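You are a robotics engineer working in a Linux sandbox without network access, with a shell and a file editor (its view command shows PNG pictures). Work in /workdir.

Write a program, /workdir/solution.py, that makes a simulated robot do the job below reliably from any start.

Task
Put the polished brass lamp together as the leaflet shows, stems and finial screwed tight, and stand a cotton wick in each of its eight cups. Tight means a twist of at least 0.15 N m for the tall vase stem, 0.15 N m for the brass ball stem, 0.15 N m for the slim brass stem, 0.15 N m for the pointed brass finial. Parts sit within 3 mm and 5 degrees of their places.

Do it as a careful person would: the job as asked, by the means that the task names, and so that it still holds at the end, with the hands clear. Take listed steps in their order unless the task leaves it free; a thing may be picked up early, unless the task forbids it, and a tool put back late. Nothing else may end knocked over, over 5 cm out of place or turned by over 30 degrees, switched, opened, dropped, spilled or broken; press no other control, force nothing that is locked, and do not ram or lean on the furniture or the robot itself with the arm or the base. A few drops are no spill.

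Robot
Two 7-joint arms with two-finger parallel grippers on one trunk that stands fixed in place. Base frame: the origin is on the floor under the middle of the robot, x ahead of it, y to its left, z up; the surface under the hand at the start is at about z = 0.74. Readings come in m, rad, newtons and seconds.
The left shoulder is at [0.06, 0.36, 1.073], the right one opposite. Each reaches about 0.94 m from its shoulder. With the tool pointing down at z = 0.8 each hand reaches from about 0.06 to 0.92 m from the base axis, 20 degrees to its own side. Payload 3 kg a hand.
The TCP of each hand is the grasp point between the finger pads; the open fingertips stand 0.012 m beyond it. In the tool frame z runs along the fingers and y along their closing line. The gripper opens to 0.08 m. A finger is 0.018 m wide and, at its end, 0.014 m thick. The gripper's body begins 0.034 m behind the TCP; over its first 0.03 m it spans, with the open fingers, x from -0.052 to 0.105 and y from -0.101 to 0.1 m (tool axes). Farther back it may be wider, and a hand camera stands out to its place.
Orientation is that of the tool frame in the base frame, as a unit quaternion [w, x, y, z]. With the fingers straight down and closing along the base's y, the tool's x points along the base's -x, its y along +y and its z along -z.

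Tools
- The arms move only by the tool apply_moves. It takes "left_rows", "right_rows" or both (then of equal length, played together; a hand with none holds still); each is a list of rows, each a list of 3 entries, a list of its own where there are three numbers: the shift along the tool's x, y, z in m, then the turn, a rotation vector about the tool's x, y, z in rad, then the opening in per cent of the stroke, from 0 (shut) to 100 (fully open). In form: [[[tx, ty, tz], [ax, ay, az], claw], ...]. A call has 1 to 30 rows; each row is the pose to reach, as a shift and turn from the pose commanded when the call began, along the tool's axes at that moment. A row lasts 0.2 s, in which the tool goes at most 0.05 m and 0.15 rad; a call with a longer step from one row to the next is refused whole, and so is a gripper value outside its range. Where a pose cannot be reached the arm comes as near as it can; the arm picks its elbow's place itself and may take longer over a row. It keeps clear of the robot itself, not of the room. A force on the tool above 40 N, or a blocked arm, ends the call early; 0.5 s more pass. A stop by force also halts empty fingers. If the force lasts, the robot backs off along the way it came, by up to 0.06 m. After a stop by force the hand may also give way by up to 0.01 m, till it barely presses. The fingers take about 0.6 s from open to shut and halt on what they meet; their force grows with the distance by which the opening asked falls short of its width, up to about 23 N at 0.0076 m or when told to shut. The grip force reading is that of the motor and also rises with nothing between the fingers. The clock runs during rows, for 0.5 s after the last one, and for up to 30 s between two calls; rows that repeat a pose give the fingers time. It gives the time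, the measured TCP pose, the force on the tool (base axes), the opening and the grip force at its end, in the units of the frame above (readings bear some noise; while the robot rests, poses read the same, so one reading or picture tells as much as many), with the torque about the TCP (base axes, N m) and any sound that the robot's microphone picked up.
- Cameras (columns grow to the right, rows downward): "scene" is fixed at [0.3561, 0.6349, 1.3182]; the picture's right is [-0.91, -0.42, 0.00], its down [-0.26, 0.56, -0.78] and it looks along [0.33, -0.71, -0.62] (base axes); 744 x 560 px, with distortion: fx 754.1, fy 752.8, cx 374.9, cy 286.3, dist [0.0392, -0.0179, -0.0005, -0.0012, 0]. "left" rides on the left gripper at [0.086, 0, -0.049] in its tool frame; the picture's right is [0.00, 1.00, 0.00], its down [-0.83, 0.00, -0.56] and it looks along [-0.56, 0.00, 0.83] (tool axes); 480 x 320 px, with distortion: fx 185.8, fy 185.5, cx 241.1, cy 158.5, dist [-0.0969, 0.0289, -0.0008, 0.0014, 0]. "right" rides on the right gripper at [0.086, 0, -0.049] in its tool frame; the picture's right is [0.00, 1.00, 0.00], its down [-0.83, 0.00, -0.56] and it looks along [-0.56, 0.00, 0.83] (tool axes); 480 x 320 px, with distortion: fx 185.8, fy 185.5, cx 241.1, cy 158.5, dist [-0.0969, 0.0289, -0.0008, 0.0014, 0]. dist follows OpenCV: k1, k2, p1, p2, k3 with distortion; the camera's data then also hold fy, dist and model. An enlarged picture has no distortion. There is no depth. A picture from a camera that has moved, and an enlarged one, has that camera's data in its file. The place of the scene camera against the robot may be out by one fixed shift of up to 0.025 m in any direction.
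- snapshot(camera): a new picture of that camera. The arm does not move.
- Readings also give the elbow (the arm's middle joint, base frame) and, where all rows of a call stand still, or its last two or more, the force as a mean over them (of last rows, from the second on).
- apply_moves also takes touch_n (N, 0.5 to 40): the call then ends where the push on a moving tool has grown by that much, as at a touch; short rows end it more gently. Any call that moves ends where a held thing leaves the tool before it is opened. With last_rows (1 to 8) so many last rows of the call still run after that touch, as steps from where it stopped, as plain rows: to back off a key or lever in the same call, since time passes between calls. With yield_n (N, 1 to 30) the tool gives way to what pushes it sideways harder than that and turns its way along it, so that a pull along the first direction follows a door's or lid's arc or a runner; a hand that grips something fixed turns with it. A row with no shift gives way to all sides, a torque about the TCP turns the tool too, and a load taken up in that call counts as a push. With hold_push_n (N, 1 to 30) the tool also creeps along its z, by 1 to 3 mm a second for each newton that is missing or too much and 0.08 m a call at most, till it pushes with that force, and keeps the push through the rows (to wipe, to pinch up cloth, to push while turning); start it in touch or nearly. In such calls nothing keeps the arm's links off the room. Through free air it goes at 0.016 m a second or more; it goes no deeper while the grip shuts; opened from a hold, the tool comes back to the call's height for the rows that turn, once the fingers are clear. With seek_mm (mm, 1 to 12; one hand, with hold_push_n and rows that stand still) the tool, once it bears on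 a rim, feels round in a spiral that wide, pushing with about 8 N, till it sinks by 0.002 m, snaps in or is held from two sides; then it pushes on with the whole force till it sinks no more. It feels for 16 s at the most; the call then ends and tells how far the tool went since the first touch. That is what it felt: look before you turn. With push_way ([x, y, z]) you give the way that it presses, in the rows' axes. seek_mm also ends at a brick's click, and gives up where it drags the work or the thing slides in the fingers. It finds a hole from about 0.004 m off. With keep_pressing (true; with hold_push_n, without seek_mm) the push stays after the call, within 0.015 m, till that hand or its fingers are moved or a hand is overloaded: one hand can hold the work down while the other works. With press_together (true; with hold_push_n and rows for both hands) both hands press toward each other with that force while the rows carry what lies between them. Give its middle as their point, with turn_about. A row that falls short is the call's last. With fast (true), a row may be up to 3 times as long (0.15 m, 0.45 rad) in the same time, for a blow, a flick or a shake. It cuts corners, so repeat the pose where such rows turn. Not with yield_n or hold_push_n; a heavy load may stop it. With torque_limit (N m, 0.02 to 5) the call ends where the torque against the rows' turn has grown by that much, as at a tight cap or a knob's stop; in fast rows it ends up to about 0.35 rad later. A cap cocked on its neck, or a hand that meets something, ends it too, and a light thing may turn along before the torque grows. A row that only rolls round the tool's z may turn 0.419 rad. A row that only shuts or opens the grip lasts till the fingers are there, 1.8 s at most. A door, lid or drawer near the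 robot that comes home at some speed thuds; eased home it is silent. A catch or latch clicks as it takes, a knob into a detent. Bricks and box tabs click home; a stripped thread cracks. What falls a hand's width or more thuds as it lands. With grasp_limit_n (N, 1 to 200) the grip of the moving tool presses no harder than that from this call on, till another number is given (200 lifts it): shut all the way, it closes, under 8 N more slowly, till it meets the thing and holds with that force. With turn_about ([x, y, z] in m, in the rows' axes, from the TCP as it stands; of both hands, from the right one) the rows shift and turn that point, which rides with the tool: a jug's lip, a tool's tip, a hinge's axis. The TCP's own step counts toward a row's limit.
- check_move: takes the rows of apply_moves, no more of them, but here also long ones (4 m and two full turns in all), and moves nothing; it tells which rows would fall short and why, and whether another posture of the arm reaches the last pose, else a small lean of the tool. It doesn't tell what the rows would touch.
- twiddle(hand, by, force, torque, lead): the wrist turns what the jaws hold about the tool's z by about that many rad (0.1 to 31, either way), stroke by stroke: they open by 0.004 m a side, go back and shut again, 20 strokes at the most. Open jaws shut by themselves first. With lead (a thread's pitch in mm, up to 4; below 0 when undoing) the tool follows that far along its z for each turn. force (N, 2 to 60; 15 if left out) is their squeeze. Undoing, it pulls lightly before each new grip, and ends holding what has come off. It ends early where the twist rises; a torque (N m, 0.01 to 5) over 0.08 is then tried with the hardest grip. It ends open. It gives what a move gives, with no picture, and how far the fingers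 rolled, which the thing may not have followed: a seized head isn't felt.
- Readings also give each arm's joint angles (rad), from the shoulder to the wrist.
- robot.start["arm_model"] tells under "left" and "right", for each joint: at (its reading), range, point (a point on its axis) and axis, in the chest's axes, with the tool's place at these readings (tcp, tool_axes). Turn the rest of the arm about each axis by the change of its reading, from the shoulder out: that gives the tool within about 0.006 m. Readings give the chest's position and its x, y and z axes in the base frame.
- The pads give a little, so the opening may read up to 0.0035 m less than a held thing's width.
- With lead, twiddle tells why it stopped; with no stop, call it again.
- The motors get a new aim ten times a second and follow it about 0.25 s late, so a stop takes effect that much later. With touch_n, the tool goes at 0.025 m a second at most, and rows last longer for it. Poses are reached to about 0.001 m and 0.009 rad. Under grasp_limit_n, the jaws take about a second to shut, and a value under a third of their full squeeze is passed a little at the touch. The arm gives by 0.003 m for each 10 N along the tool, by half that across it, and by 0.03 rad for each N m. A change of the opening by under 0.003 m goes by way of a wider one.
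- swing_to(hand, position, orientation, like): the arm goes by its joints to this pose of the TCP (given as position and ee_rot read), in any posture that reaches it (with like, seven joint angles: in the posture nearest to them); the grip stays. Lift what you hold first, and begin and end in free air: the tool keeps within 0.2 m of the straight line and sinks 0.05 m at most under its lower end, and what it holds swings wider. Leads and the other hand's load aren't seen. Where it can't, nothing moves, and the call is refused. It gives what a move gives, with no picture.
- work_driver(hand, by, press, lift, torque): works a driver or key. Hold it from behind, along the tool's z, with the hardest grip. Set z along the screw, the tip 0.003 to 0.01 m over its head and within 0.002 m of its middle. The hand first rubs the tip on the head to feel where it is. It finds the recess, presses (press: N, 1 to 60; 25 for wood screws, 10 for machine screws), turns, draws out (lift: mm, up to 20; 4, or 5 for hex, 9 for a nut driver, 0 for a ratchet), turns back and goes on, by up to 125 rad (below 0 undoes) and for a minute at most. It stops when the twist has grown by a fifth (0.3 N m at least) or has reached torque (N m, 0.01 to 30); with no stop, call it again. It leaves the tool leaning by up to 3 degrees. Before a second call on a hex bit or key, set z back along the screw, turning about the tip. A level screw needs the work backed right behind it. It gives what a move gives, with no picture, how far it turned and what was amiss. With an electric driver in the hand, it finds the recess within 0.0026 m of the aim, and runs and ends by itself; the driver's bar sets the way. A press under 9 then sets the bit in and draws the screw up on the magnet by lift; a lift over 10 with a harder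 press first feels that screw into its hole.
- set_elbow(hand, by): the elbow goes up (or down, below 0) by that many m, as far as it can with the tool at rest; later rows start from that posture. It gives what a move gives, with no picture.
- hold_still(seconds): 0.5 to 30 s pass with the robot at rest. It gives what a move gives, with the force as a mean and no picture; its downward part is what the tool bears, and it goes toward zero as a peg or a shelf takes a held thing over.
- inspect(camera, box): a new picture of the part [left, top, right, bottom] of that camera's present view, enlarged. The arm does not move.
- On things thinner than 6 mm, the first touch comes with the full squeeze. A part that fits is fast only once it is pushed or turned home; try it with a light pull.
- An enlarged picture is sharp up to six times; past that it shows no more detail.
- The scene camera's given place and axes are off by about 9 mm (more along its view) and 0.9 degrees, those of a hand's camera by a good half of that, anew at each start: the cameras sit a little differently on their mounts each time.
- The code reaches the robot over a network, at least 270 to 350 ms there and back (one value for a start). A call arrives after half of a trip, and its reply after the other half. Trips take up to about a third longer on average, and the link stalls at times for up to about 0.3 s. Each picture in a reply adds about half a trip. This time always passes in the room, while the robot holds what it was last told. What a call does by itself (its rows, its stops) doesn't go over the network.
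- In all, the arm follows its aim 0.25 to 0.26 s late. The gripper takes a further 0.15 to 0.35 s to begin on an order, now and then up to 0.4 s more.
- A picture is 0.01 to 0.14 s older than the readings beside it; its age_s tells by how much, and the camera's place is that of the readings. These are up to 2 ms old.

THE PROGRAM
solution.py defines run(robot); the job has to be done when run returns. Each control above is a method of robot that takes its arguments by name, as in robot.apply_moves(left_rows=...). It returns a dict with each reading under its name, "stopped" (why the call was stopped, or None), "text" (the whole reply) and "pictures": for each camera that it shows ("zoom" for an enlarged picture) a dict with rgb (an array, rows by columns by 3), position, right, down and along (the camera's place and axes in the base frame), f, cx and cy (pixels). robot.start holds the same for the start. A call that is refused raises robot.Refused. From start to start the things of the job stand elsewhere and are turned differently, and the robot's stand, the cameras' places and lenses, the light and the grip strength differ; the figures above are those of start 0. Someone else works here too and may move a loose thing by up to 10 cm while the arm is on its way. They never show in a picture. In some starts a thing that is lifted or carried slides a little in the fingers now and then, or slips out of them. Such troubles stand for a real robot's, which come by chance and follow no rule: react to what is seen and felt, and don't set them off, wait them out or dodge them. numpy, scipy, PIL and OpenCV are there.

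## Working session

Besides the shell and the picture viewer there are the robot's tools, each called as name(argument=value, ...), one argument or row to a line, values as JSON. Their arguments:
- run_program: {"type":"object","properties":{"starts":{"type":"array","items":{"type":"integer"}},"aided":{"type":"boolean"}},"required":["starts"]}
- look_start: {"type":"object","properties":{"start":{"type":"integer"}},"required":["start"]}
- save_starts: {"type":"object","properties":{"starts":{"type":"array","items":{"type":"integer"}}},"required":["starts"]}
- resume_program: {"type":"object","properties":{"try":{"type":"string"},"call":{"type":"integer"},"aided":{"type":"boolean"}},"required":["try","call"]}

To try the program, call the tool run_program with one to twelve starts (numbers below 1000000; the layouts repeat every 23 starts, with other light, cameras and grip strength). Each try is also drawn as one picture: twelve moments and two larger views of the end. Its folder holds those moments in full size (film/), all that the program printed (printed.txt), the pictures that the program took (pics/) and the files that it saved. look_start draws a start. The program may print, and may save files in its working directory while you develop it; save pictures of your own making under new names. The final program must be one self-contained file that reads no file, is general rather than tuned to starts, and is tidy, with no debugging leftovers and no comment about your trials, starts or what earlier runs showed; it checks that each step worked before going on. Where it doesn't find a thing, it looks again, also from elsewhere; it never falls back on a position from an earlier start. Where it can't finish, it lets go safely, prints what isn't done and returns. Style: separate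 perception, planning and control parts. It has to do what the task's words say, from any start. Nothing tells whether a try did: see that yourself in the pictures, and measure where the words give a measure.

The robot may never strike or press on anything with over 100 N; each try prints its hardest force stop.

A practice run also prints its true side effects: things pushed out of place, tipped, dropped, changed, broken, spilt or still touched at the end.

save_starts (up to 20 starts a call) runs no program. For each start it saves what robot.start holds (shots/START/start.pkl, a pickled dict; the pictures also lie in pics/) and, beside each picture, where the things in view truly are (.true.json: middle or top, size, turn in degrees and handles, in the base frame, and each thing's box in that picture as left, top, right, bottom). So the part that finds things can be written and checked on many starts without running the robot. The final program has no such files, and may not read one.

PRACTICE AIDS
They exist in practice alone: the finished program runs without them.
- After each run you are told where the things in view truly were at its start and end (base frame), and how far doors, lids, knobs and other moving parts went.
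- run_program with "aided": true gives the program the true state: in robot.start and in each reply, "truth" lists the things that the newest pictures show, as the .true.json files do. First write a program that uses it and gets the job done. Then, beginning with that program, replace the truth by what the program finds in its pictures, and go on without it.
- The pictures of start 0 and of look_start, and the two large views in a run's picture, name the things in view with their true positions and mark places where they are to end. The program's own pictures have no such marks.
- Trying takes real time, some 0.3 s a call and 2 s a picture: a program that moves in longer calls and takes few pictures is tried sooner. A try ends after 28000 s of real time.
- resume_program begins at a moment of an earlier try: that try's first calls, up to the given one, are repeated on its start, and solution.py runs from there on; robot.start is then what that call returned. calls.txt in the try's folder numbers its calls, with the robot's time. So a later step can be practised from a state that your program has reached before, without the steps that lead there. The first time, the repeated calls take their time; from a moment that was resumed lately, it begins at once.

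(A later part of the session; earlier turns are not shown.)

```bash
cd /workdir; cat src/j_plan.py
```

```text
ARMS = {side: Arm(side) for side in SIDES}
YAWS = np.radians(np.arange(0, 360, 10))
HOVER = 0.11
NEAREST = 0.42


@dataclass
class Lamp:
    """The parts that are together so far, from the foot up, the wick in each filled cup, and which parts are tight."""

    parts: list
    wicks: dict = field(default_factory=dict)
    tight: set = field(default_factory=set)

    @property
    def things(self):
        return self.parts + list(self.wicks.values())

    @property
    def seat(self):
        """Where the next part is to rest."""
        return self.parts[-1].pose.outward(UP * self.parts[-1].part.seat)

    @property
    def stem(self):
        """The part whose stud stands out at the top."""
        return next(thing for thing in self.parts[::-1] if thing.part is FOOT or thing.part.lead)

    @property
    def tip(self):
        return self.stem.ends[1]

    @property
    def turns_left(self):
        """How many turns the top part is from its seat."""
        below, top = self.parts[-2:]
        return (top.pose.at[2] - below.pose.at[2] - below.part.seat) / (top.part.lead * MM)

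    @property
    def dishes(self):
        return [thing for thing in self.parts if thing.part.cups]

    @property
    def empty_cups(self):
        """The cups that are due a wick, each as a dish and a number. The upper ones wait for the finial."""
        dishes = self.dishes if self.parts[-1].part is FINIAL else self.dishes[:1]
        return [(dish, cup) for dish in dishes for cup in range(len(dish.part.cups)) if (dish, cup) not in self.wicks]

    def place(self, thing, pose):
        """Take over where one of the parts was seen. The whole lamp shifts with it, and wicks turn with their dish."""
        shift = (pose.at - thing.pose.at) * (1, 1, 0)
        if thing.part.cups:
            slip = wrap(pose.yaw - thing.pose.yaw, 2 * np.pi / len(thing.part.cups))
            thing.pose = upright(*thing.pose.at, thing.pose.yaw + slip)
        for other in self.parts:
            other.pose = other.pose.shifted(shift)
        for (dish, cup), wick in self.wicks.items():
            wick.pose = Pose(dish.floor_of(cup))

    def grown(self, count):
        """The lamp as it will be with so many parts."""
        lamp = Lamp(list(self.parts), dict(self.wicks))
        for part in BRASS_PARTS[len(lamp.parts):count]:
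            lamp.parts.append(Thing(part, Pose(lamp.seat)))
        return lamp


@dataclass
class Spot:
    """A place where a part is taken or left: what is round it, and how the hand may work there.

    The yaws are turns about the part's own axis. Shunned are tool poses that have gone wrong before.
    """

    pose: Pose
    space: Space
    shunned: list
    lift: float = HOVER
    yaws: np.ndarray = field(default_factory=lambda: YAWS)
    most_pitch: float = np.pi
    most_lean: float = 0.0
    twiddled: bool = False


@dataclass
class Hold:
    """A way to have a part between the fingers: its pose in the tool's frame before they shut, and after."""

    before: Pose
    after: Pose
    width: float
    pitch: float
    cost: float

    @property
    def gap(self):
        """The opening with which the fingers pass down beside the part."""
        return min(self.width + 0.014, FULL_OPENING)

    @property
    def thin(self):
        return self.width < 0.01


@dataclass
class Grasp:
    """A way to take a part: by which arm, with which hold, at which tool pose, and from how far above it."""

    arm: Arm
    hold: Hold
    pose: Pose
    lift: float
    cost: float


def hold_on(height, pad, pitch, roll=0.0):
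    """A part's pose in the tool's frame, when the point at this height of its axis is at this place on the pads."""
    axes = hand_axes(0, pitch, roll)
    return Pose(UP * height - axes @ pad, axes).inverse()


@cache
def usual_holds(part):
    """Holds from above on a part that stands. The fingertips are as low at any pitch."""
    holds = []
    for pitch in (0.0, 0.2, -0.2, 0.4, -0.4, 0.55, -0.6, 0.7, -0.75, 0.85, -0.9):
        rise = max(0.012 * (np.cos(pitch) - 1) + 0.009 * abs(np.sin(pitch)), 0)
        pose = hold_on(part.grip_height + rise, np.zeros(3), pitch)
        holds.append(Hold(pose, pose, part.grip_width, pitch, 1.2 * abs(pitch)))
    return holds


@cache
def tip_holds():
    """Holds on a wick's thin end, for cramped places. The wick straightens up between rolled fingers as they shut."""
    pad = UP * 7 * MM
    holds = [Hold(hold_on(0.028, pad, pitch, roll), hold_on(0.028, pad, pitch), 6 * MM, pitch,
                  1.0 + 0.4 * abs(pitch) + 0.4 * abs(roll))
             for pitch in (0.0, 0.15, -0.15, 0.3, -0.3, -0.5, -0.75, -1.0) for roll in (0.0, 0.3, -0.3, 0.5, -0.5)]
    return sorted(holds, key=lambda hold: hold.cost)


@cache
def side_holds(part):
    """Holds across a part that lies, from which the hand can stand it up."""
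    holds = []
    for height, extra in [(part.balance + 3 * MM, 0.0)] + [(0.026, 0.5)] * (part is WICK):
        width = part.width_between(height - 7 * MM, height + 7 * MM)
        for pitch, side, depth in itertools.product((0.8, 0.95, 1.1, 1.25, 1.4, 1.57), (1, -1), (4 * MM, 8 * MM)):
            pose = hold_on(height, UP * depth, side * pitch)
            holds.append(Hold(pose, pose, width, side * pitch, extra + 30 * depth))
    return sorted(holds, key=lambda hold: hold.cost)


def stance(arm, spot, held, gap):
    """The best tool pose at which a part that is held so is on this spot, and its cost, which may be endless."""
    poses = [spot.pose @ Pose(np.zeros(3), axes) @ held.inverse() for axes in turn(np.outer(spot.yaws, UP))]
    lifts = np.linspace(0, spot.lift, 2 + int(spot.lift / 0.035))
    spare = np.min([arm.ease([pose.shifted(UP * lift) for pose in poses]) for lift in lifts[[0, -1]]], axis=0)
    for lift in lifts:
        left = np.flatnonzero(spare > 0)
        if len(left):
            spare[left] = np.minimum(spare[left], spot.space.room(arm, [poses[i].shifted(UP * lift) for i in left], gap))
    if spot.twiddled:
        spare = ndimage.minimum_filter1d(spare, 11, mode="wrap")
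    turned = np.array([wrap(Pose(pose.at, pose.axes @ FINGERS_DOWN).yaw - arm.bearing(pose.at)) for pose in poses])
    tightness = 40 * np.maximum(0.02 - spare, 0) + 150 * np.maximum(2 * spot.space.give - spare, 0)
    costs = np.where(spare > 0, tightness + 0.08 * abs(turned), np.inf)
    at, axes = stacked(poses)
    for other, pose in spot.shunned:
        if other is arm:
            alike = np.linalg.norm(at - pose.at, axis=1) / 0.03 + np.linalg.norm(axes - pose.axes, axis=(1, 2)) / 0.8
            costs += np.maximum(1 - alike, 0)
    return costs.min() + 0.3 * apart(spot.pose.at, arm.shoulder), poses[costs.argmin()]


def footing(arm, part, spot, held, gap):
    """Like a stance, but where the hand can't get low enough, the part may be left leaning to rock upright.

    Gives the cost, the tool pose and the hold that an upright part in its place would have.
    """
    for lean in np.arange(0, spot.most_lean + 1e-6, 0.09):
        axes = turn([0, lean * np.sign(held.axes[0, 2]), 0]) @ held.axes
        meant = Pose(held.at - axes[:, 2] * part.base_radius * np.sin(lean), axes)
        cost, pose = stance(arm, spot, meant, gap)
        if cost < np.inf:
            return cost + 4 * lean, pose, meant
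    return np.inf, None, None


def find_grasp(part, source, target=None, holds=None):
    """The best way to take a part from one spot so that the same grip sets it on another, or None."""
    best = None
    for hold, arm in itertools.product(holds or usual_holds(part), ARMS.values()):
        if (best and best.cost < hold.cost + 0.4) or (target and abs(hold.pitch) > target.most_pitch):
            continue
        cost, pose = stance(arm, source, hold.before, hold.gap)
        cost += hold.cost
        if target and cost < (best.cost if best else np.inf):
            cost += footing(arm, part, target, hold.after, hold.gap)[0]
        if cost < (best.cost if best else np.inf):
            best = Grasp(arm, hold, pose, source.lift, cost)
    return best


@dataclass
class Bench:
    """All that is known of the table, and the choices that follow from it.

    The extent is where the parts stood at first. Taken are places that seemed free and were not.
    """

    clutter: Clutter
    loose: list = field(default_factory=list)
    lamp: Lamp = field(default_factory=lambda: Lamp([]))
    extent: np.ndarray = None
    shunned: list = field(default_factory=list)
    taken: list = field(default_factory=list)

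    @property
    def things(self):
        return self.loose + self.lamp.things

    @property
    def missing(self):
        """The parts of which it is not known where they are."""
        parts = list(ALL_PARTS)
        for thing in self.things:
            parts.remove(thing.part)
        return parts

    def forget(self, thing):
        self.loose = [other for other in self.loose if other is not thing]
        self.lamp.wicks = {cup: wick for cup, wick in self.lamp.wicks.items() if wick is not thing}

    def place(self, thing, pose):
        """Take over where a thing was seen."""
        if thing in self.lamp.parts:
            self.lamp.place(thing, pose)
        else:
            thing.pose = pose

    def space(self, without=(), snug=()):
        return Space(self.clutter, [thing for thing in self.things if thing not in (*without, *snug)], tuple(snug))

    def hiding(self, thing):
        """The models that may hide a thing from a hand's camera."""
        return [other.model for other in self.things
                if other is not thing and apart(other.middle, thing.middle) < other.part.radius + 0.07
                and other.ends[:, 2].max() > thing.pose.at[2] + 3 * MM]

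    def spot_of(self, thing):
        """The spot where a thing is. A dish is taken with the camera between two cups, what lies with level fingers."""
        under = [dish for dish in self.things
                 if any(np.linalg.norm(dish.floor_of(cup) - thing.pose.at) < 0.02 for cup in range(len(dish.part.cups)))]
        spot = Spot(thing.pose, self.space(snug=[thing, *under]), self.shunned, 0.06 if under else HOVER)
        if thing.fallen:
            spot.yaws = np.arctan2(thing.pose.axes[2, 1], thing.pose.axes[2, 0]) + np.array([0, np.pi])
        elif thing.part.cups:
            sector = 2 * np.pi / len(thing.part.cups)
            spot.yaws = YAWS[abs(wrap(YAWS, sector)) < sector / 2 - 0.43]
        return spot

    def spot_for(self, thing, base):
        """The spot on the table where a thing would stand at this base."""
        part = thing.part
        return Spot(Pose(base), self.space([thing], [Thing(part, Pose(base))]), self.shunned,
                    0.05 if part is FOOT else HOVER,
                    most_lean=0.72 * np.arctan2(part.base_radius, part.balance) if part.balance else 0.0)

    def seat_for(self, thing):
        """The spot on the lamp's top for its next part. A cup of the upper dish goes over one of the lower."""
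        seat, part = self.lamp.seat, thing.part
        space = self.space([thing], [self.lamp.parts[-1], self.lamp.stem, Thing(part, Pose(seat))])
        yaws = self.lamp.dishes[0].pose.yaw + np.arange(15) * 2 * np.pi / 15 if part is DISH3 else YAWS
        return Spot(Pose(seat), space, self.shunned, self.lamp.tip[2] - seat[2] + 0.04, yaws, 0.0,
                    twiddled=bool(part.lead))

    def screwing_grasp(self, arm):
        """The way for an arm to turn the lamp's top part. Its cost may be endless."""
        top, hold = self.lamp.parts[-1], usual_holds(self.lamp.parts[-1].part)[0]
        spot = Spot(top.pose, self.space(snug=self.lamp.parts[-3:]), self.shunned, 0.05, twiddled=True)
        cost, pose = stance(arm, spot, hold.before, hold.gap)
        return Grasp(arm, hold, pose, spot.lift, cost)

    def cup_for(self, thing, dish, cup):
        """The spot for a wick in one of a dish's cups."""
        pose = Pose(dish.floor_of(cup))
        return Spot(pose, self.space([thing], [dish, Thing(WICK, pose)]), self.shunned, 0.05, most_pitch=0.8)

    def ahead(self, part, lamp):
        """The bench as it will be when this part's turn comes, if the lamp is built where this one stands."""
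        count = len(BRASS_PARTS) if part is WICK else BRASS_PARTS.index(part)
        gone = BRASS_PARTS[:BRASS_PARTS.index(SLIM) if part is WICK else count]
        return replace(self, loose=[thing for thing in self.loose if thing.part not in gone], lamp=lamp.grown(count))

    def handy(self, thing, lamp, base=None):
        """Tell whether one easy grip will bring a thing to the lamp, from where it is or from this base."""
        later = self.ahead(thing.part, lamp)
        source = later.spot_of(thing) if base is None else later.spot_for(thing, base)
        if source.pose.tilt > 0.3 or apart(source.pose.at, lamp.seat) < FOOT.radius + thing.part.radius + 0.012:
            return False
        grasp = find_grasp(thing.part, source)
        if grasp is None or grasp.cost > (1.3 if base is None else 0.9):
            return False
        targets = ([later.cup_for(thing, later.lamp.dishes[1], cup) for cup in range(len(DISH3.cups))]
                   if thing.part is WICK else [later.seat_for(thing)])
        return sum(find_grasp(thing.part, source, target) is not None for target in targets) > len(targets) / 2

    def bare_places(self, radius):
        """Places among the lamp's parts where the table is bare of clutter within this radius."""
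        places = area_grid(0.01, TABLE_Z).reshape(-1, 3)
        hull = Delaunay(np.r_[self.extent, np.minimum(self.extent, (NEAREST, np.inf))])
        places = places[hull.find_simplex(places[:, :2]) >= 0]
        for place in self.taken:
            places = places[apart(places, place) > radius + 0.06]
        return places[self.clutter.bare_within(places) > radius + 0.012]

    def choose_site(self):
        """Where to build the lamp: within both arms' reach, clear of the clutter and near to where the foot is."""
        foot = self.lamp.parts[0].pose.at
        places = np.r_[[foot], self.bare_places(FOOT.radius)]
        reach = np.max([apart(places, arm.shoulder) for arm in ARMS.values()], axis=0)
        headroom = np.min([self.clutter.distance(places + UP * height) for height in (0.13, 0.2, 0.28)], axis=0)
        excess = np.maximum([reach - 0.695, abs(places[:, 1]) - 0.09, 0.5 - places[:, 0], 0.125 - headroom], 0).sum(0)
        cost = 8 * apart(places, foot) + 80 * excess
        cost[1:] += 1.5
        for thing in self.loose:
            in_the_way = apart(places, thing.pose.at) < FOOT.radius + thing.part.radius + 0.014
            shaded = np.full(len(places), thing.part not in BRASS_PARTS[:6])
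            for arm in ARMS.values():
                wrist = thing.pose.at + 0.09 * unit(on_table(arm.shoulder) - thing.pose.at)
                if apart(thing.pose.at, arm.shoulder) < 0.78:
                    shaded &= np.minimum(apart(places, thing.pose.at), apart(places, wrist) - 0.04) < 0.14
            cost += np.maximum(in_the_way * (3 if thing.part.cups else 1.2), shaded)
        return places[cost.argmin()]

    def parking_places(self, thing, site, arms=tuple(ARMS.values())):
        """Free places to stand a thing on, off the lamp's site and within these arms' reach, the nearest first."""
        places = self.bare_places(thing.part.radius + 0.01)
        for other in self.loose + self.lamp.parts[:1]:
            if other is not thing:
                radius = other.part.height / 2 if other.fallen else other.part.radius
                places = places[apart(places, other.middle) > thing.part.radius + radius + 0.03]
        reach = np.min([apart(places, arm.shoulder) for arm in arms], axis=0)
        cost = apart(places, thing.pose.at) + 4 * np.maximum(reach - 0.68, 0)
        if thing.part is not FOOT:
            cost += 4 * np.maximum(0.22 - apart(places, site), 0)
        chosen = []
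        for place in places[np.argsort(cost)]:
            if len(chosen) < 30 and all(apart(place, other) > 0.04 for other in chosen):
                chosen.append(place)
        return chosen

    def ways_to_lift(self, thing, give=0.0):
        """The spot where a thing is, and those of its holds with which it can be taken there, the easiest first."""
        source = self.spot_of(thing)
        source.space.give = give
        holds = side_holds(thing.part) if thing.fallen else usual_holds(thing.part)
        grasp = find_grasp(thing.part, source, holds=holds)
        if thing.part is WICK and not thing.fallen and (grasp is None or grasp.cost > 1.8):
            holds, source.yaws = holds + tip_holds(), np.radians(np.arange(0, 360, 5))
        elif grasp and not thing.fallen:
            return source, holds
        grasps = sorted(filter(None, (find_grasp(thing.part, source, holds=[hold]) for hold in holds)),
                        key=lambda grasp: grasp.cost)
        return source, [grasp.hold for grasp in grasps if thing.fallen or grasp.cost < grasps[0].cost + 0.4]

    def plan_shift(self, thing, site, suits, give=0.0):
        """A grasp and a spot that bring a thing to a place that suits, or None."""
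        source, holds = self.ways_to_lift(thing, give)
        for place in self.parking_places(thing, site) if holds else ():
            target = self.spot_for(thing, place)
            grasp = find_grasp(thing.part, source, target, holds)
            if grasp and suits(place):
                return grasp, target
        return None

    def blockers(self, thing):
        """The fewest of a thing's nearest neighbours that have to go so that it can be taken."""
        near = sorted((other for other in self.loose if other is not thing and apart(other.middle, thing.middle) < 0.2),
                      key=lambda other: apart(other.middle, thing.middle) - other.part.radius)
        for gone in [[other] for other in near[:3]] + [near[:2], near[:4]]:
            if gone and replace(self, loose=[other for other in self.loose if other not in gone]).ways_to_lift(thing)[1]:
                return gone
        return []

    def vantages(self, thing, count):
        """Pairs of an arm and a tool pose from which a thing shows well, each from another side."""
        space, options = self.space(), []
        for arm, offset in itertools.product(ARMS.values(), ((-0.03, 0.13), (0.06, 0.16), (-0.14, 0.13), (-0.17, 0.06))):
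            poses = [Pose(thing.middle - axes @ (offset[0], 0, offset[1]), axes) for axes in map(hand_axes, YAWS[::3])]
            for pose, ease, room in zip(poses, arm.ease(poses), space.room(arm, poses, FULL_OPENING)):
                if ease > 0.01 and room > 0.015:
                    eye = pose.outward(EYE)
                    cost = 30 * max(0.012 - space.sees(eye, thing), 0) + np.linalg.norm(eye - thing.middle)
                    options.append((cost + 0.1 * apart(pose.at, arm.shoulder), eye, arm, pose))
        chosen = []
        for _, eye, arm, pose in sorted(options, key=lambda option: option[0]):
            if len(chosen) < count and all(np.linalg.norm(eye - other.outward(EYE)) > 0.12 for _, other in chosen):
                chosen.append((arm, pose))
        return chosen


def posts(arm, yaw=0.0, offset=0.0):
    """Tool poses from which one hand looks over its half of the table."""
    poses = []
    for row, x in enumerate((0.42, 0.55, 0.68, 0.79)):
        for y in (0.12, 0.3, 0.48)[::-1 if row % 2 == 0 else 1]:
            poses.append(Pose(np.array([x + offset, arm.sign * (y - offset), 1.08]), hand_axes(yaw * arm.sign)))
    return [pose for pose, ease in zip(poses, arm.ease(poses)) if ease > 0]


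def all_posts(yaw=0.0, offset=0.0):
    return [(arm, pose) for arm in ARMS.values() for pose in posts(arm, yaw, offset)]


def calibration_posts(arm):
    """Tool poses above all clutter that differ much in their turn, so that a camera's mount shows."""
    tour = ((0.5, 0.25, 0.0, 0.4), (0.62, 0.2, -1.3, 0.0), (0.62, 0.12, -1.3, 0.35), (0.58, 0.06, 0.0, 0.0),
            (0.62, 0.0, 1.2, 0.0), (0.62, 0.1, 0.3, -0.35))
    return [Pose(np.array([x, arm.sign * y, 1.08]), hand_axes(arm.sign * yaw, pitch)) for x, y, yaw, pitch in tour]
```

```bash
cd /workdir; cat src/m_hand.py src/p_scout.py
```

```text
# --------------------------------------------------------------------------
# Control
# --------------------------------------------------------------------------

class Stopped(Trouble):
    """A move ended early, for a reason that was not asked for."""


class Shifted(Trouble):
    """A thing was found off its place, so that the plan for it no longer holds."""


class Lost(Trouble):
    """It is no longer known where a thing is."""

    def __init__(self, thing, reason):
        super().__init__(f"the {thing.part.name} {reason}")
        self.thing = thing


class Missed(Lost):
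    """The fingers did not get hold of a thing."""


class Hopeless(Trouble):
    """There is no use in trying again."""


class Hand:
    """One arm with its gripper and camera.

    Rows count from the commanded pose, which no reading gives, so the hand keeps an estimate of it: its aim.
    Its load is the thing that it holds, its task the pose at which it is to work, and its entry the pose above that.
    """

    def __init__(self, robot, side, readings):
        self.robot, self.side, self.readings = robot, side, readings
        self.arm = ARMS[side]
        self.camera = Camera()
        self.aim = self.pose
        self.doubt = MM
        self.opening = min(self.width, FULL_OPENING)
        self.load = self.hold = self.task = self.entry = None
        self.lens = robot.snapshot(camera=side)["pictures"][side]
        self.lens_place = self.pose.inverse() @ View(self.lens, self.camera).stated

    def reading(self, name):
        return self.readings[f"{self.side}_{name}"]

    @property
    def pose(self):
        w, x, y, z = self.reading("ee_rot")
        return Pose(np.array(self.reading("position"), float), Rotation.from_quat([x, y, z, w]).as_matrix())

    @property
    def width(self):
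        return self.reading("grip_width")

    @property
    def held(self):
        """The load's pose in the tool's frame."""
        return self.hold.after

    def read(self, reply):
        self.readings.update({name: value for name, value in reply.items() if name != "pictures"})
        return reply

    def take_up(self, thing, hold, held):
        self.load, self.hold = thing, replace(hold, after=held)
        thing.pose = self.pose @ held

    def follow_load(self, stopped):
        """Keep the load's pose in step with the hand, as long as it is still there."""
        thing = self.load
        thing.pose = self.pose @ self.held
        if "left the tool" in stopped or (self.width < MM and not self.hold.thin):
            self.load, thing.pose = None, upright(*on_table(thing.middle), thing.pose.yaw)
            self.take_aim()
            raise Lost(thing, "has slipped out of the fingers")

    def settle_aim(self, travel, scatter):
        """Draw the aim toward the measured pose, the more so the farther the hand has gone unchecked."""
        self.doubt = np.hypot(self.doubt, 0.1 * MM + 0.004 * travel)
        error = self.pose.at - self.aim.at
        twist = Rotation.from_matrix(self.pose.axes @ self.aim.axes.T).as_rotvec()
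        if np.linalg.norm(error) > 5 * MM or np.linalg.norm(twist) > 0.03:
            return self.take_aim()
        gain = self.doubt ** 2 / (self.doubt ** 2 + scatter ** 2)
        self.aim = Pose(self.aim.at + gain * error, turn(0.2 * twist) @ self.aim.axes)
        self.doubt *= np.sqrt(1 - gain)

    def take_aim(self):
        self.aim, self.doubt = self.pose, MM

    def play(self, poses, **options):
        """Run one call through these poses, a row to each."""
        rows = []
        for pose in poses:
            step = self.aim.inverse() @ pose
            rows.append([step.at.tolist(), Rotation.from_matrix(step.axes).as_rotvec().tolist(),
                         float(np.clip(100 * self.opening / FULL_OPENING, 0, 100))])
        start = self.aim
        reply = self.read(self.robot.apply_moves(**{f"{self.side}_rows": rows}, **options))
        way = poses[-1].at - start.at
        travel = np.linalg.norm(way)
        if reply["stopped"] and "as much as was asked" not in reply["stopped"]:
            self.take_aim()
        elif reply["stopped"]:
            self.aim = start.shifted(unit(way) * ((self.pose.at - start.at) @ unit(way)))
        else:
            self.aim = poses[-1]
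            self.settle_aim(travel, 0.6 * MM if travel < 0.1 else 1.5 * MM)
        if self.load:
            self.follow_load(reply["stopped"] or "")
        return reply["stopped"]

    def move(self, *goals, pace=0.04):
        """Go through these poses in free air, easing in and out of each leg, and come to rest."""
        legs = []
        for start, goal in zip((self.aim, *goals), goals):
            legs += self.arm.legs(start, goal, pace)
        legs[-1] += [goals[-1]] * 2
        while legs:
            poses = legs.pop(0)
            while legs and len(poses) + len(legs[0]) <= MAX_ROWS:
                poses = poses + legs.pop(0)
            stopped = self.play(poses)
            if stopped:
                raise Stopped(stopped)
        if np.linalg.norm(self.pose.at - goals[-1].at) > 0.012:
            raise Stopped("the hand fell short")

    def travel(self, goal, space, pace=0.04):
        """Go to this pose by a free way, and put the elbow up if it has strayed."""
        load = load_balls(self.load.part, self.held) if self.load else None
        self.move(*space.route(self.arm, self.aim, goal, max(self.opening, self.width), load), pace=pace)
        elbow = self.arm.joints(*stacked([self.pose]))[1][0]
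        if np.linalg.norm(elbow - self.reading("elbow")) > 0.08:
            self.read(self.robot.set_elbow(hand=self.side, by=float(elbow[2] - self.reading("elbow")[2])))

    def enter(self, task, offset, space, pace=0.04):
        """Go to the pose from which the hand is to go down to a task."""
        self.task = task
        self.travel(task.shifted(offset), space, pace)
        self.entry = self.aim

    def withdraw(self, pace=0.015):
        """Rise straight to the height from which the hand went down."""
        if self.entry and self.entry.at[2] > self.aim.at[2] + 2 * MM:
            self.move(self.aim.shifted(UP * (self.entry.at[2] - self.aim.at[2])), pace=pace)
        self.task = self.entry = None

    def feel(self, goal, force, step=4 * MM):
        """Go slowly to this pose. Tells whether the hand met something on the way."""
        count = int(np.clip(np.ceil(np.linalg.norm(goal.at - self.aim.at) / step), 1, MAX_ROWS))
        stopped = self.play(self.arm.between(self.aim, goal, np.arange(1, count + 1) / count), touch_n=force)
        if stopped and "as much as was asked" not in stopped:
            raise Stopped(stopped)
        return bool(stopped)

    def grip(self, opening, **options):
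        self.opening = opening
        self.play([self.aim], **options)
        self.doubt = MM

    def twiddle(self, **options):
        """Turn what is between the fingers. Gives how far they rolled, and whether the twist rose as asked."""
        reply = self.read(self.robot.twiddle(hand=self.side, **options))
        self.opening = self.width
        self.take_aim()
        return abs(reply.get("fingers rolled", 0.0)), "torque asked" in (reply["stopped"] or "")

    def fingers(self):
        return Fingers(self.pose, self.width + 2 * MM, self.camera.margin)

    def tool_in(self, view):
        """Where the tool was when this picture was taken."""
        return view.stated @ self.lens_place.inverse()

    def view_of(self, picture):
        view = View(picture, self.camera, [self.fingers()])
        if self.load:
            self.load.pose = self.tool_in(view) @ self.held
        return view

    def look(self):
        """Take the whole picture."""
        view = self.view_of(self.robot.snapshot(camera=self.side)["pictures"][self.side])
        view.blockers += [Cover(view, [self.load])] if self.load else []
        return view

    def preview(self, pose=None):
        """The view that the camera would have with the hand at this pose."""
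        pose = pose or self.pose
        view = View(self.lens, self.camera, [replace(self.fingers(), tool=pose)])
        view.stated = pose @ self.lens_place
        return view

    def zoom(self, points, margin):
        """Take an enlarged picture of these points, with a margin in metres round them."""
        view = self.preview()
        points = np.reshape(points, (-1, 3))
        pixels = view.project(points)
        pad = margin * view.scale(points.mean(0))
        low, high = pixels.min(0) - pad, pixels.max(0) + pad
        half = view.size / 2 * np.clip(((high - low) / view.size).max(), 1 / 6.5, 1)
        middle = np.clip((low + high) / 2, half, view.size - half)
        box = [int(round(edge)) for edge in (*(middle - half), *(middle + half))]
        return self.view_of(self.robot.inspect(camera=self.side, box=box)["pictures"]["zoom"])

    def zoom_on(self, things, margin):
        corners = [thing.pose.outward(solid.rings(8).reshape(-1, 3)) for thing in things for solid in thing.part.solids]
        return self.zoom(np.concatenate(corners), margin)



class Scout:
    """Takes the hands' cameras round the table and keeps the bench up to date. One hand rests while the other works."""

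    def __init__(self, hands, bench):
        self.hands, self.bench = hands, bench

    def rest(self, hand):
        if np.linalg.norm(hand.aim.at - hand.arm.rest.at) > 0.01:
            hand.travel(hand.arm.rest, self.bench.space([hand.load]))

    def call(self, arm):
        """Send the other hand to its rest, and give this arm's hand."""
        for hand in self.hands.values():
            if hand.arm is not arm:
                self.rest(hand)
        return self.hands[arm.side]

    def open_stops(self, stops):
        """Those pairs of an arm and a tool pose at which there is room for the hand and its load."""
        def free(arm, pose):
            hand = self.hands[arm.side]
            load = load_balls(hand.load.part, hand.held) if hand.load else None
            return self.bench.space([hand.load]).room(arm, [pose], FULL_OPENING, load)[0] > 0.01

        return [(arm, pose) for arm, pose in stops if arm.ease([pose])[0] > 0 and free(arm, pose)]

    def go_to(self, arm, pose):
        """Bring a camera to a tool pose. Gives the hand, or None if there is no way."""
        hand = self.call(arm)
        hand.opening = hand.opening if hand.load else FULL_OPENING
        try:
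            hand.travel(pose, self.bench.space([hand.load]))
        except NoWay:
            return None
        return hand

    def visit(self, stops):
        """Go to each of these pairs of an arm and a tool pose that can be got to, and yield the hand there."""
        return filter(None, itertools.starmap(self.go_to, self.open_stops(stops)))

    def sweep(self, stops):
        return [hand.look() for hand in self.visit(stops)]

    def calibrate_from_afar(self, things):
        """Learn the cameras' mounts from enlarged pictures of the largest parts."""
        marks = sorted((thing for thing in things if thing.part not in (COLLAR, RING)),
                       key=lambda thing: -thing.part.radius)
        sightings = []
        for hand in self.visit([(arm, pose) for arm in list(ARMS.values())[::-1] for pose in calibration_posts(arm)]):
            view = hand.preview()
            seen = [mark for mark in marks if clearest([view], mark.pose.at, 1, 30)
                    and np.linalg.norm(mark.pose.at - view.pose.at) < 0.56]
            sightings += [(hand.zoom_on([mark], 0.02), mark) for mark in seen[:2]]
        calibrate(sightings)

    def examine(self, guesses, stops):
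        """Take an enlarged picture of each spot from the post that shows it best, and test what it may be."""
        space, stops = self.bench.space(), self.open_stops(stops)
        previews = [self.hands[arm.side].preview(pose) for arm, pose in stops]
        rounds = {}
        for things in guesses if stops else ():
            costs = [np.linalg.norm(view.pose.at - things[0].middle)
                     + 30 * max(0.012 - space.sees(view.pose.at, things[0]), 0)
                     + (not clearest([view], things[0].pose.at, 1)) for view in previews]
            rounds.setdefault(int(np.argmin(costs)), []).append(things)
        results = []
        for number in sorted(rounds):
            hand = self.go_to(*stops[number])
            for things in rounds[number] if hand else ():
                view = hand.zoom_on(things, 0.02)
                results.append([recognise(thing, view, self.bench.hiding(thing)) for thing in things])
        return results

    def examine_wicks(self, spots, stops, fallen):
        """Add those of the missing wicks to the bench that are at these spots."""
        count = self.bench.missing.count(WICK)
        guesses = [[Thing(WICK, pose) for pose in postures(WICK, spot, fallen)] for spot in spots]
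        known = [thing for thing in self.bench.things if thing.part is WICK]
        self.bench.loose += surest_wicks(self.examine(guesses, stops), known)[:count]

    def search(self, stops, fallen, views=None):
        """Look from these posts for the missing parts, on the table where no known thing stands."""
        bench, views = self.bench, views or self.sweep(stops)
        for view in views:
            view.blockers += [*bench.clutter.boards, Cover(view, bench.things)]

        def allowed(spot):
            return not covered(spot, bench.things) and all(board.distance(spot) > 0 for board in bench.clutter.boards)

        kinds = [part for part in BRASS_PARTS if part in bench.missing]
        guesses = [[thing for score, thing in options[:20 if fallen else 3] if score > options[0][0] - 0.2]
                   for options in guess_brass(views, kinds, fallen) if allowed(options[0][1].pose.at)]
        bench.loose += [thing for _, thing in share_out(self.examine(guesses, stops), 0.45)]
        count = bench.missing.count(WICK)
        spots = wick_spots(views, allowed, 0.15 if fallen else 0.4) if count else []
        for batch in (spots[:count], spots[count:count + 6]):
            if WICK in bench.missing:
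                self.examine_wicks(batch, stops, fallen)

    def search_dishes(self):
        """Look for missing wicks in the dishes, which they may have fallen into."""
        for dish in [thing for thing in self.bench.things if thing.part.cups]:
            for stop in self.bench.vantages(dish, 3):
                for hand in self.visit([stop] * (WICK in self.bench.missing)):
                    others = [thing for thing in self.bench.things if thing.part is WICK]
                    self.examine_wicks(pale_spots(dish, hand.zoom_on([dish], 0.01), others), [stop], True)

    def search_on(self, place, fallen):
        """Look for the missing parts from the posts near a place, and then from others till all are found."""
        near = sorted(self.open_stops(all_posts()), key=lambda stop: apart(stop[1].at, place))[:8]
        self.search(sorted(near, key=lambda stop: stop[0].side), fallen)
        for yaw, offset in ((-0.7, 0.05), (0.7, -0.03)):
            if self.bench.missing:
                self.search(all_posts(yaw, offset), fallen)
            if WICK in self.bench.missing and yaw < 0:
                self.search_dishes()

    def survey(self):
        """Calibrate the cameras, map the clutter and find all parts."""
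        bench, stops = self.bench, all_posts()
        for hand in self.hands.values():
            hand.move(Pose(on_table(hand.aim.at) + UP * (hand.arm.rest.at[2] - TABLE_Z), hand.aim.axes))
        views = self.sweep(stops)
        for hand in self.hands.values():
            hand.camera.learn_grey([view for view in views if view.camera is hand.camera])
        self.calibrate_from_afar([thing for _, thing in share_out(guess_brass(views, BRASS_PARTS), 0.5)])
        points, brightness = stereo_points(views), bright_table(views)
        bench.clutter = Clutter.mapped(points[points[:, 2] > TABLE_Z + 0.115], brightness, [])
        self.search(stops, False, views)
        for yaw, offset in ((-0.7, 0.05), (0.7, -0.03)):
            if bench.missing:
                self.search(all_posts(yaw, offset), False)
        if FOOT in bench.missing:
            raise Trouble("the lamp foot was not found")
        bench.clutter = Clutter.mapped(points, brightness, bench.loose)
        bench.extent = np.array([thing.pose.at[:2] for thing in bench.loose])
        bench.lamp.parts = [thing for thing in bench.loose if thing.part is FOOT]
        bench.forget(bench.lamp.parts[0])

    def confirm(self, thing):
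        """Look at a thing from up to two sides. Tells whether it is about where it was thought to be, and notes where."""
        for hand in self.visit(self.bench.vantages(thing, 2)):
            pose, support = locate(thing, hand.zoom_on([thing], 0.025), 0.02, self.bench.hiding(thing))
            note("confirm", thing, pose, support)
            if support > 0.55:
                self.bench.place(thing, pose)
                return True
        return False

    def find_lamp(self):
        """Find the lamp anew, from high above. It is the largest brass thing that is not known to be something else."""
        bench, foot = self.bench, self.bench.lamp.parts[0]
        views = self.sweep([(arm, pose.shifted(UP * 0.07)) for arm, pose in all_posts()])
        for view in views:
            view.blockers += [*bench.clutter.boards, Cover(view, bench.loose)]
        for spot, _ in sorted(brass_spots(views), key=lambda found: -found[1])[:3]:
            nearest = sorted(views, key=lambda view: apart(view.pose.at, spot))[:5]
            bench.place(foot, best_match(FOOT, [Pose(spot)], nearest, 0.03)[1])
            if self.confirm(foot) or self.confirm(bench.lamp.stem):
                return
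        raise Hopeless("the lamp was not found again")

    def find_again(self, thing):
        """Find a thing that is not where it was. What is thought to be on the lamp stays so unless it turns up elsewhere."""
        bench, lamp = self.bench, self.bench.lamp
        if thing in lamp.parts:
            self.find_lamp()
        if thing is lamp.parts[0] or self.confirm(thing) or thing in lamp.parts[:-1]:
            return
        before = Lamp(list(lamp.parts), dict(lamp.wicks))
        lamp.parts = [other for other in lamp.parts if other is not thing]
        bench.forget(thing)
        count = bench.missing.count(thing.part)
        self.search_on(thing.pose.at, True)
        if bench.missing.count(thing.part) == count:
            lamp.parts, lamp.wicks = before.parts, before.wicks
```

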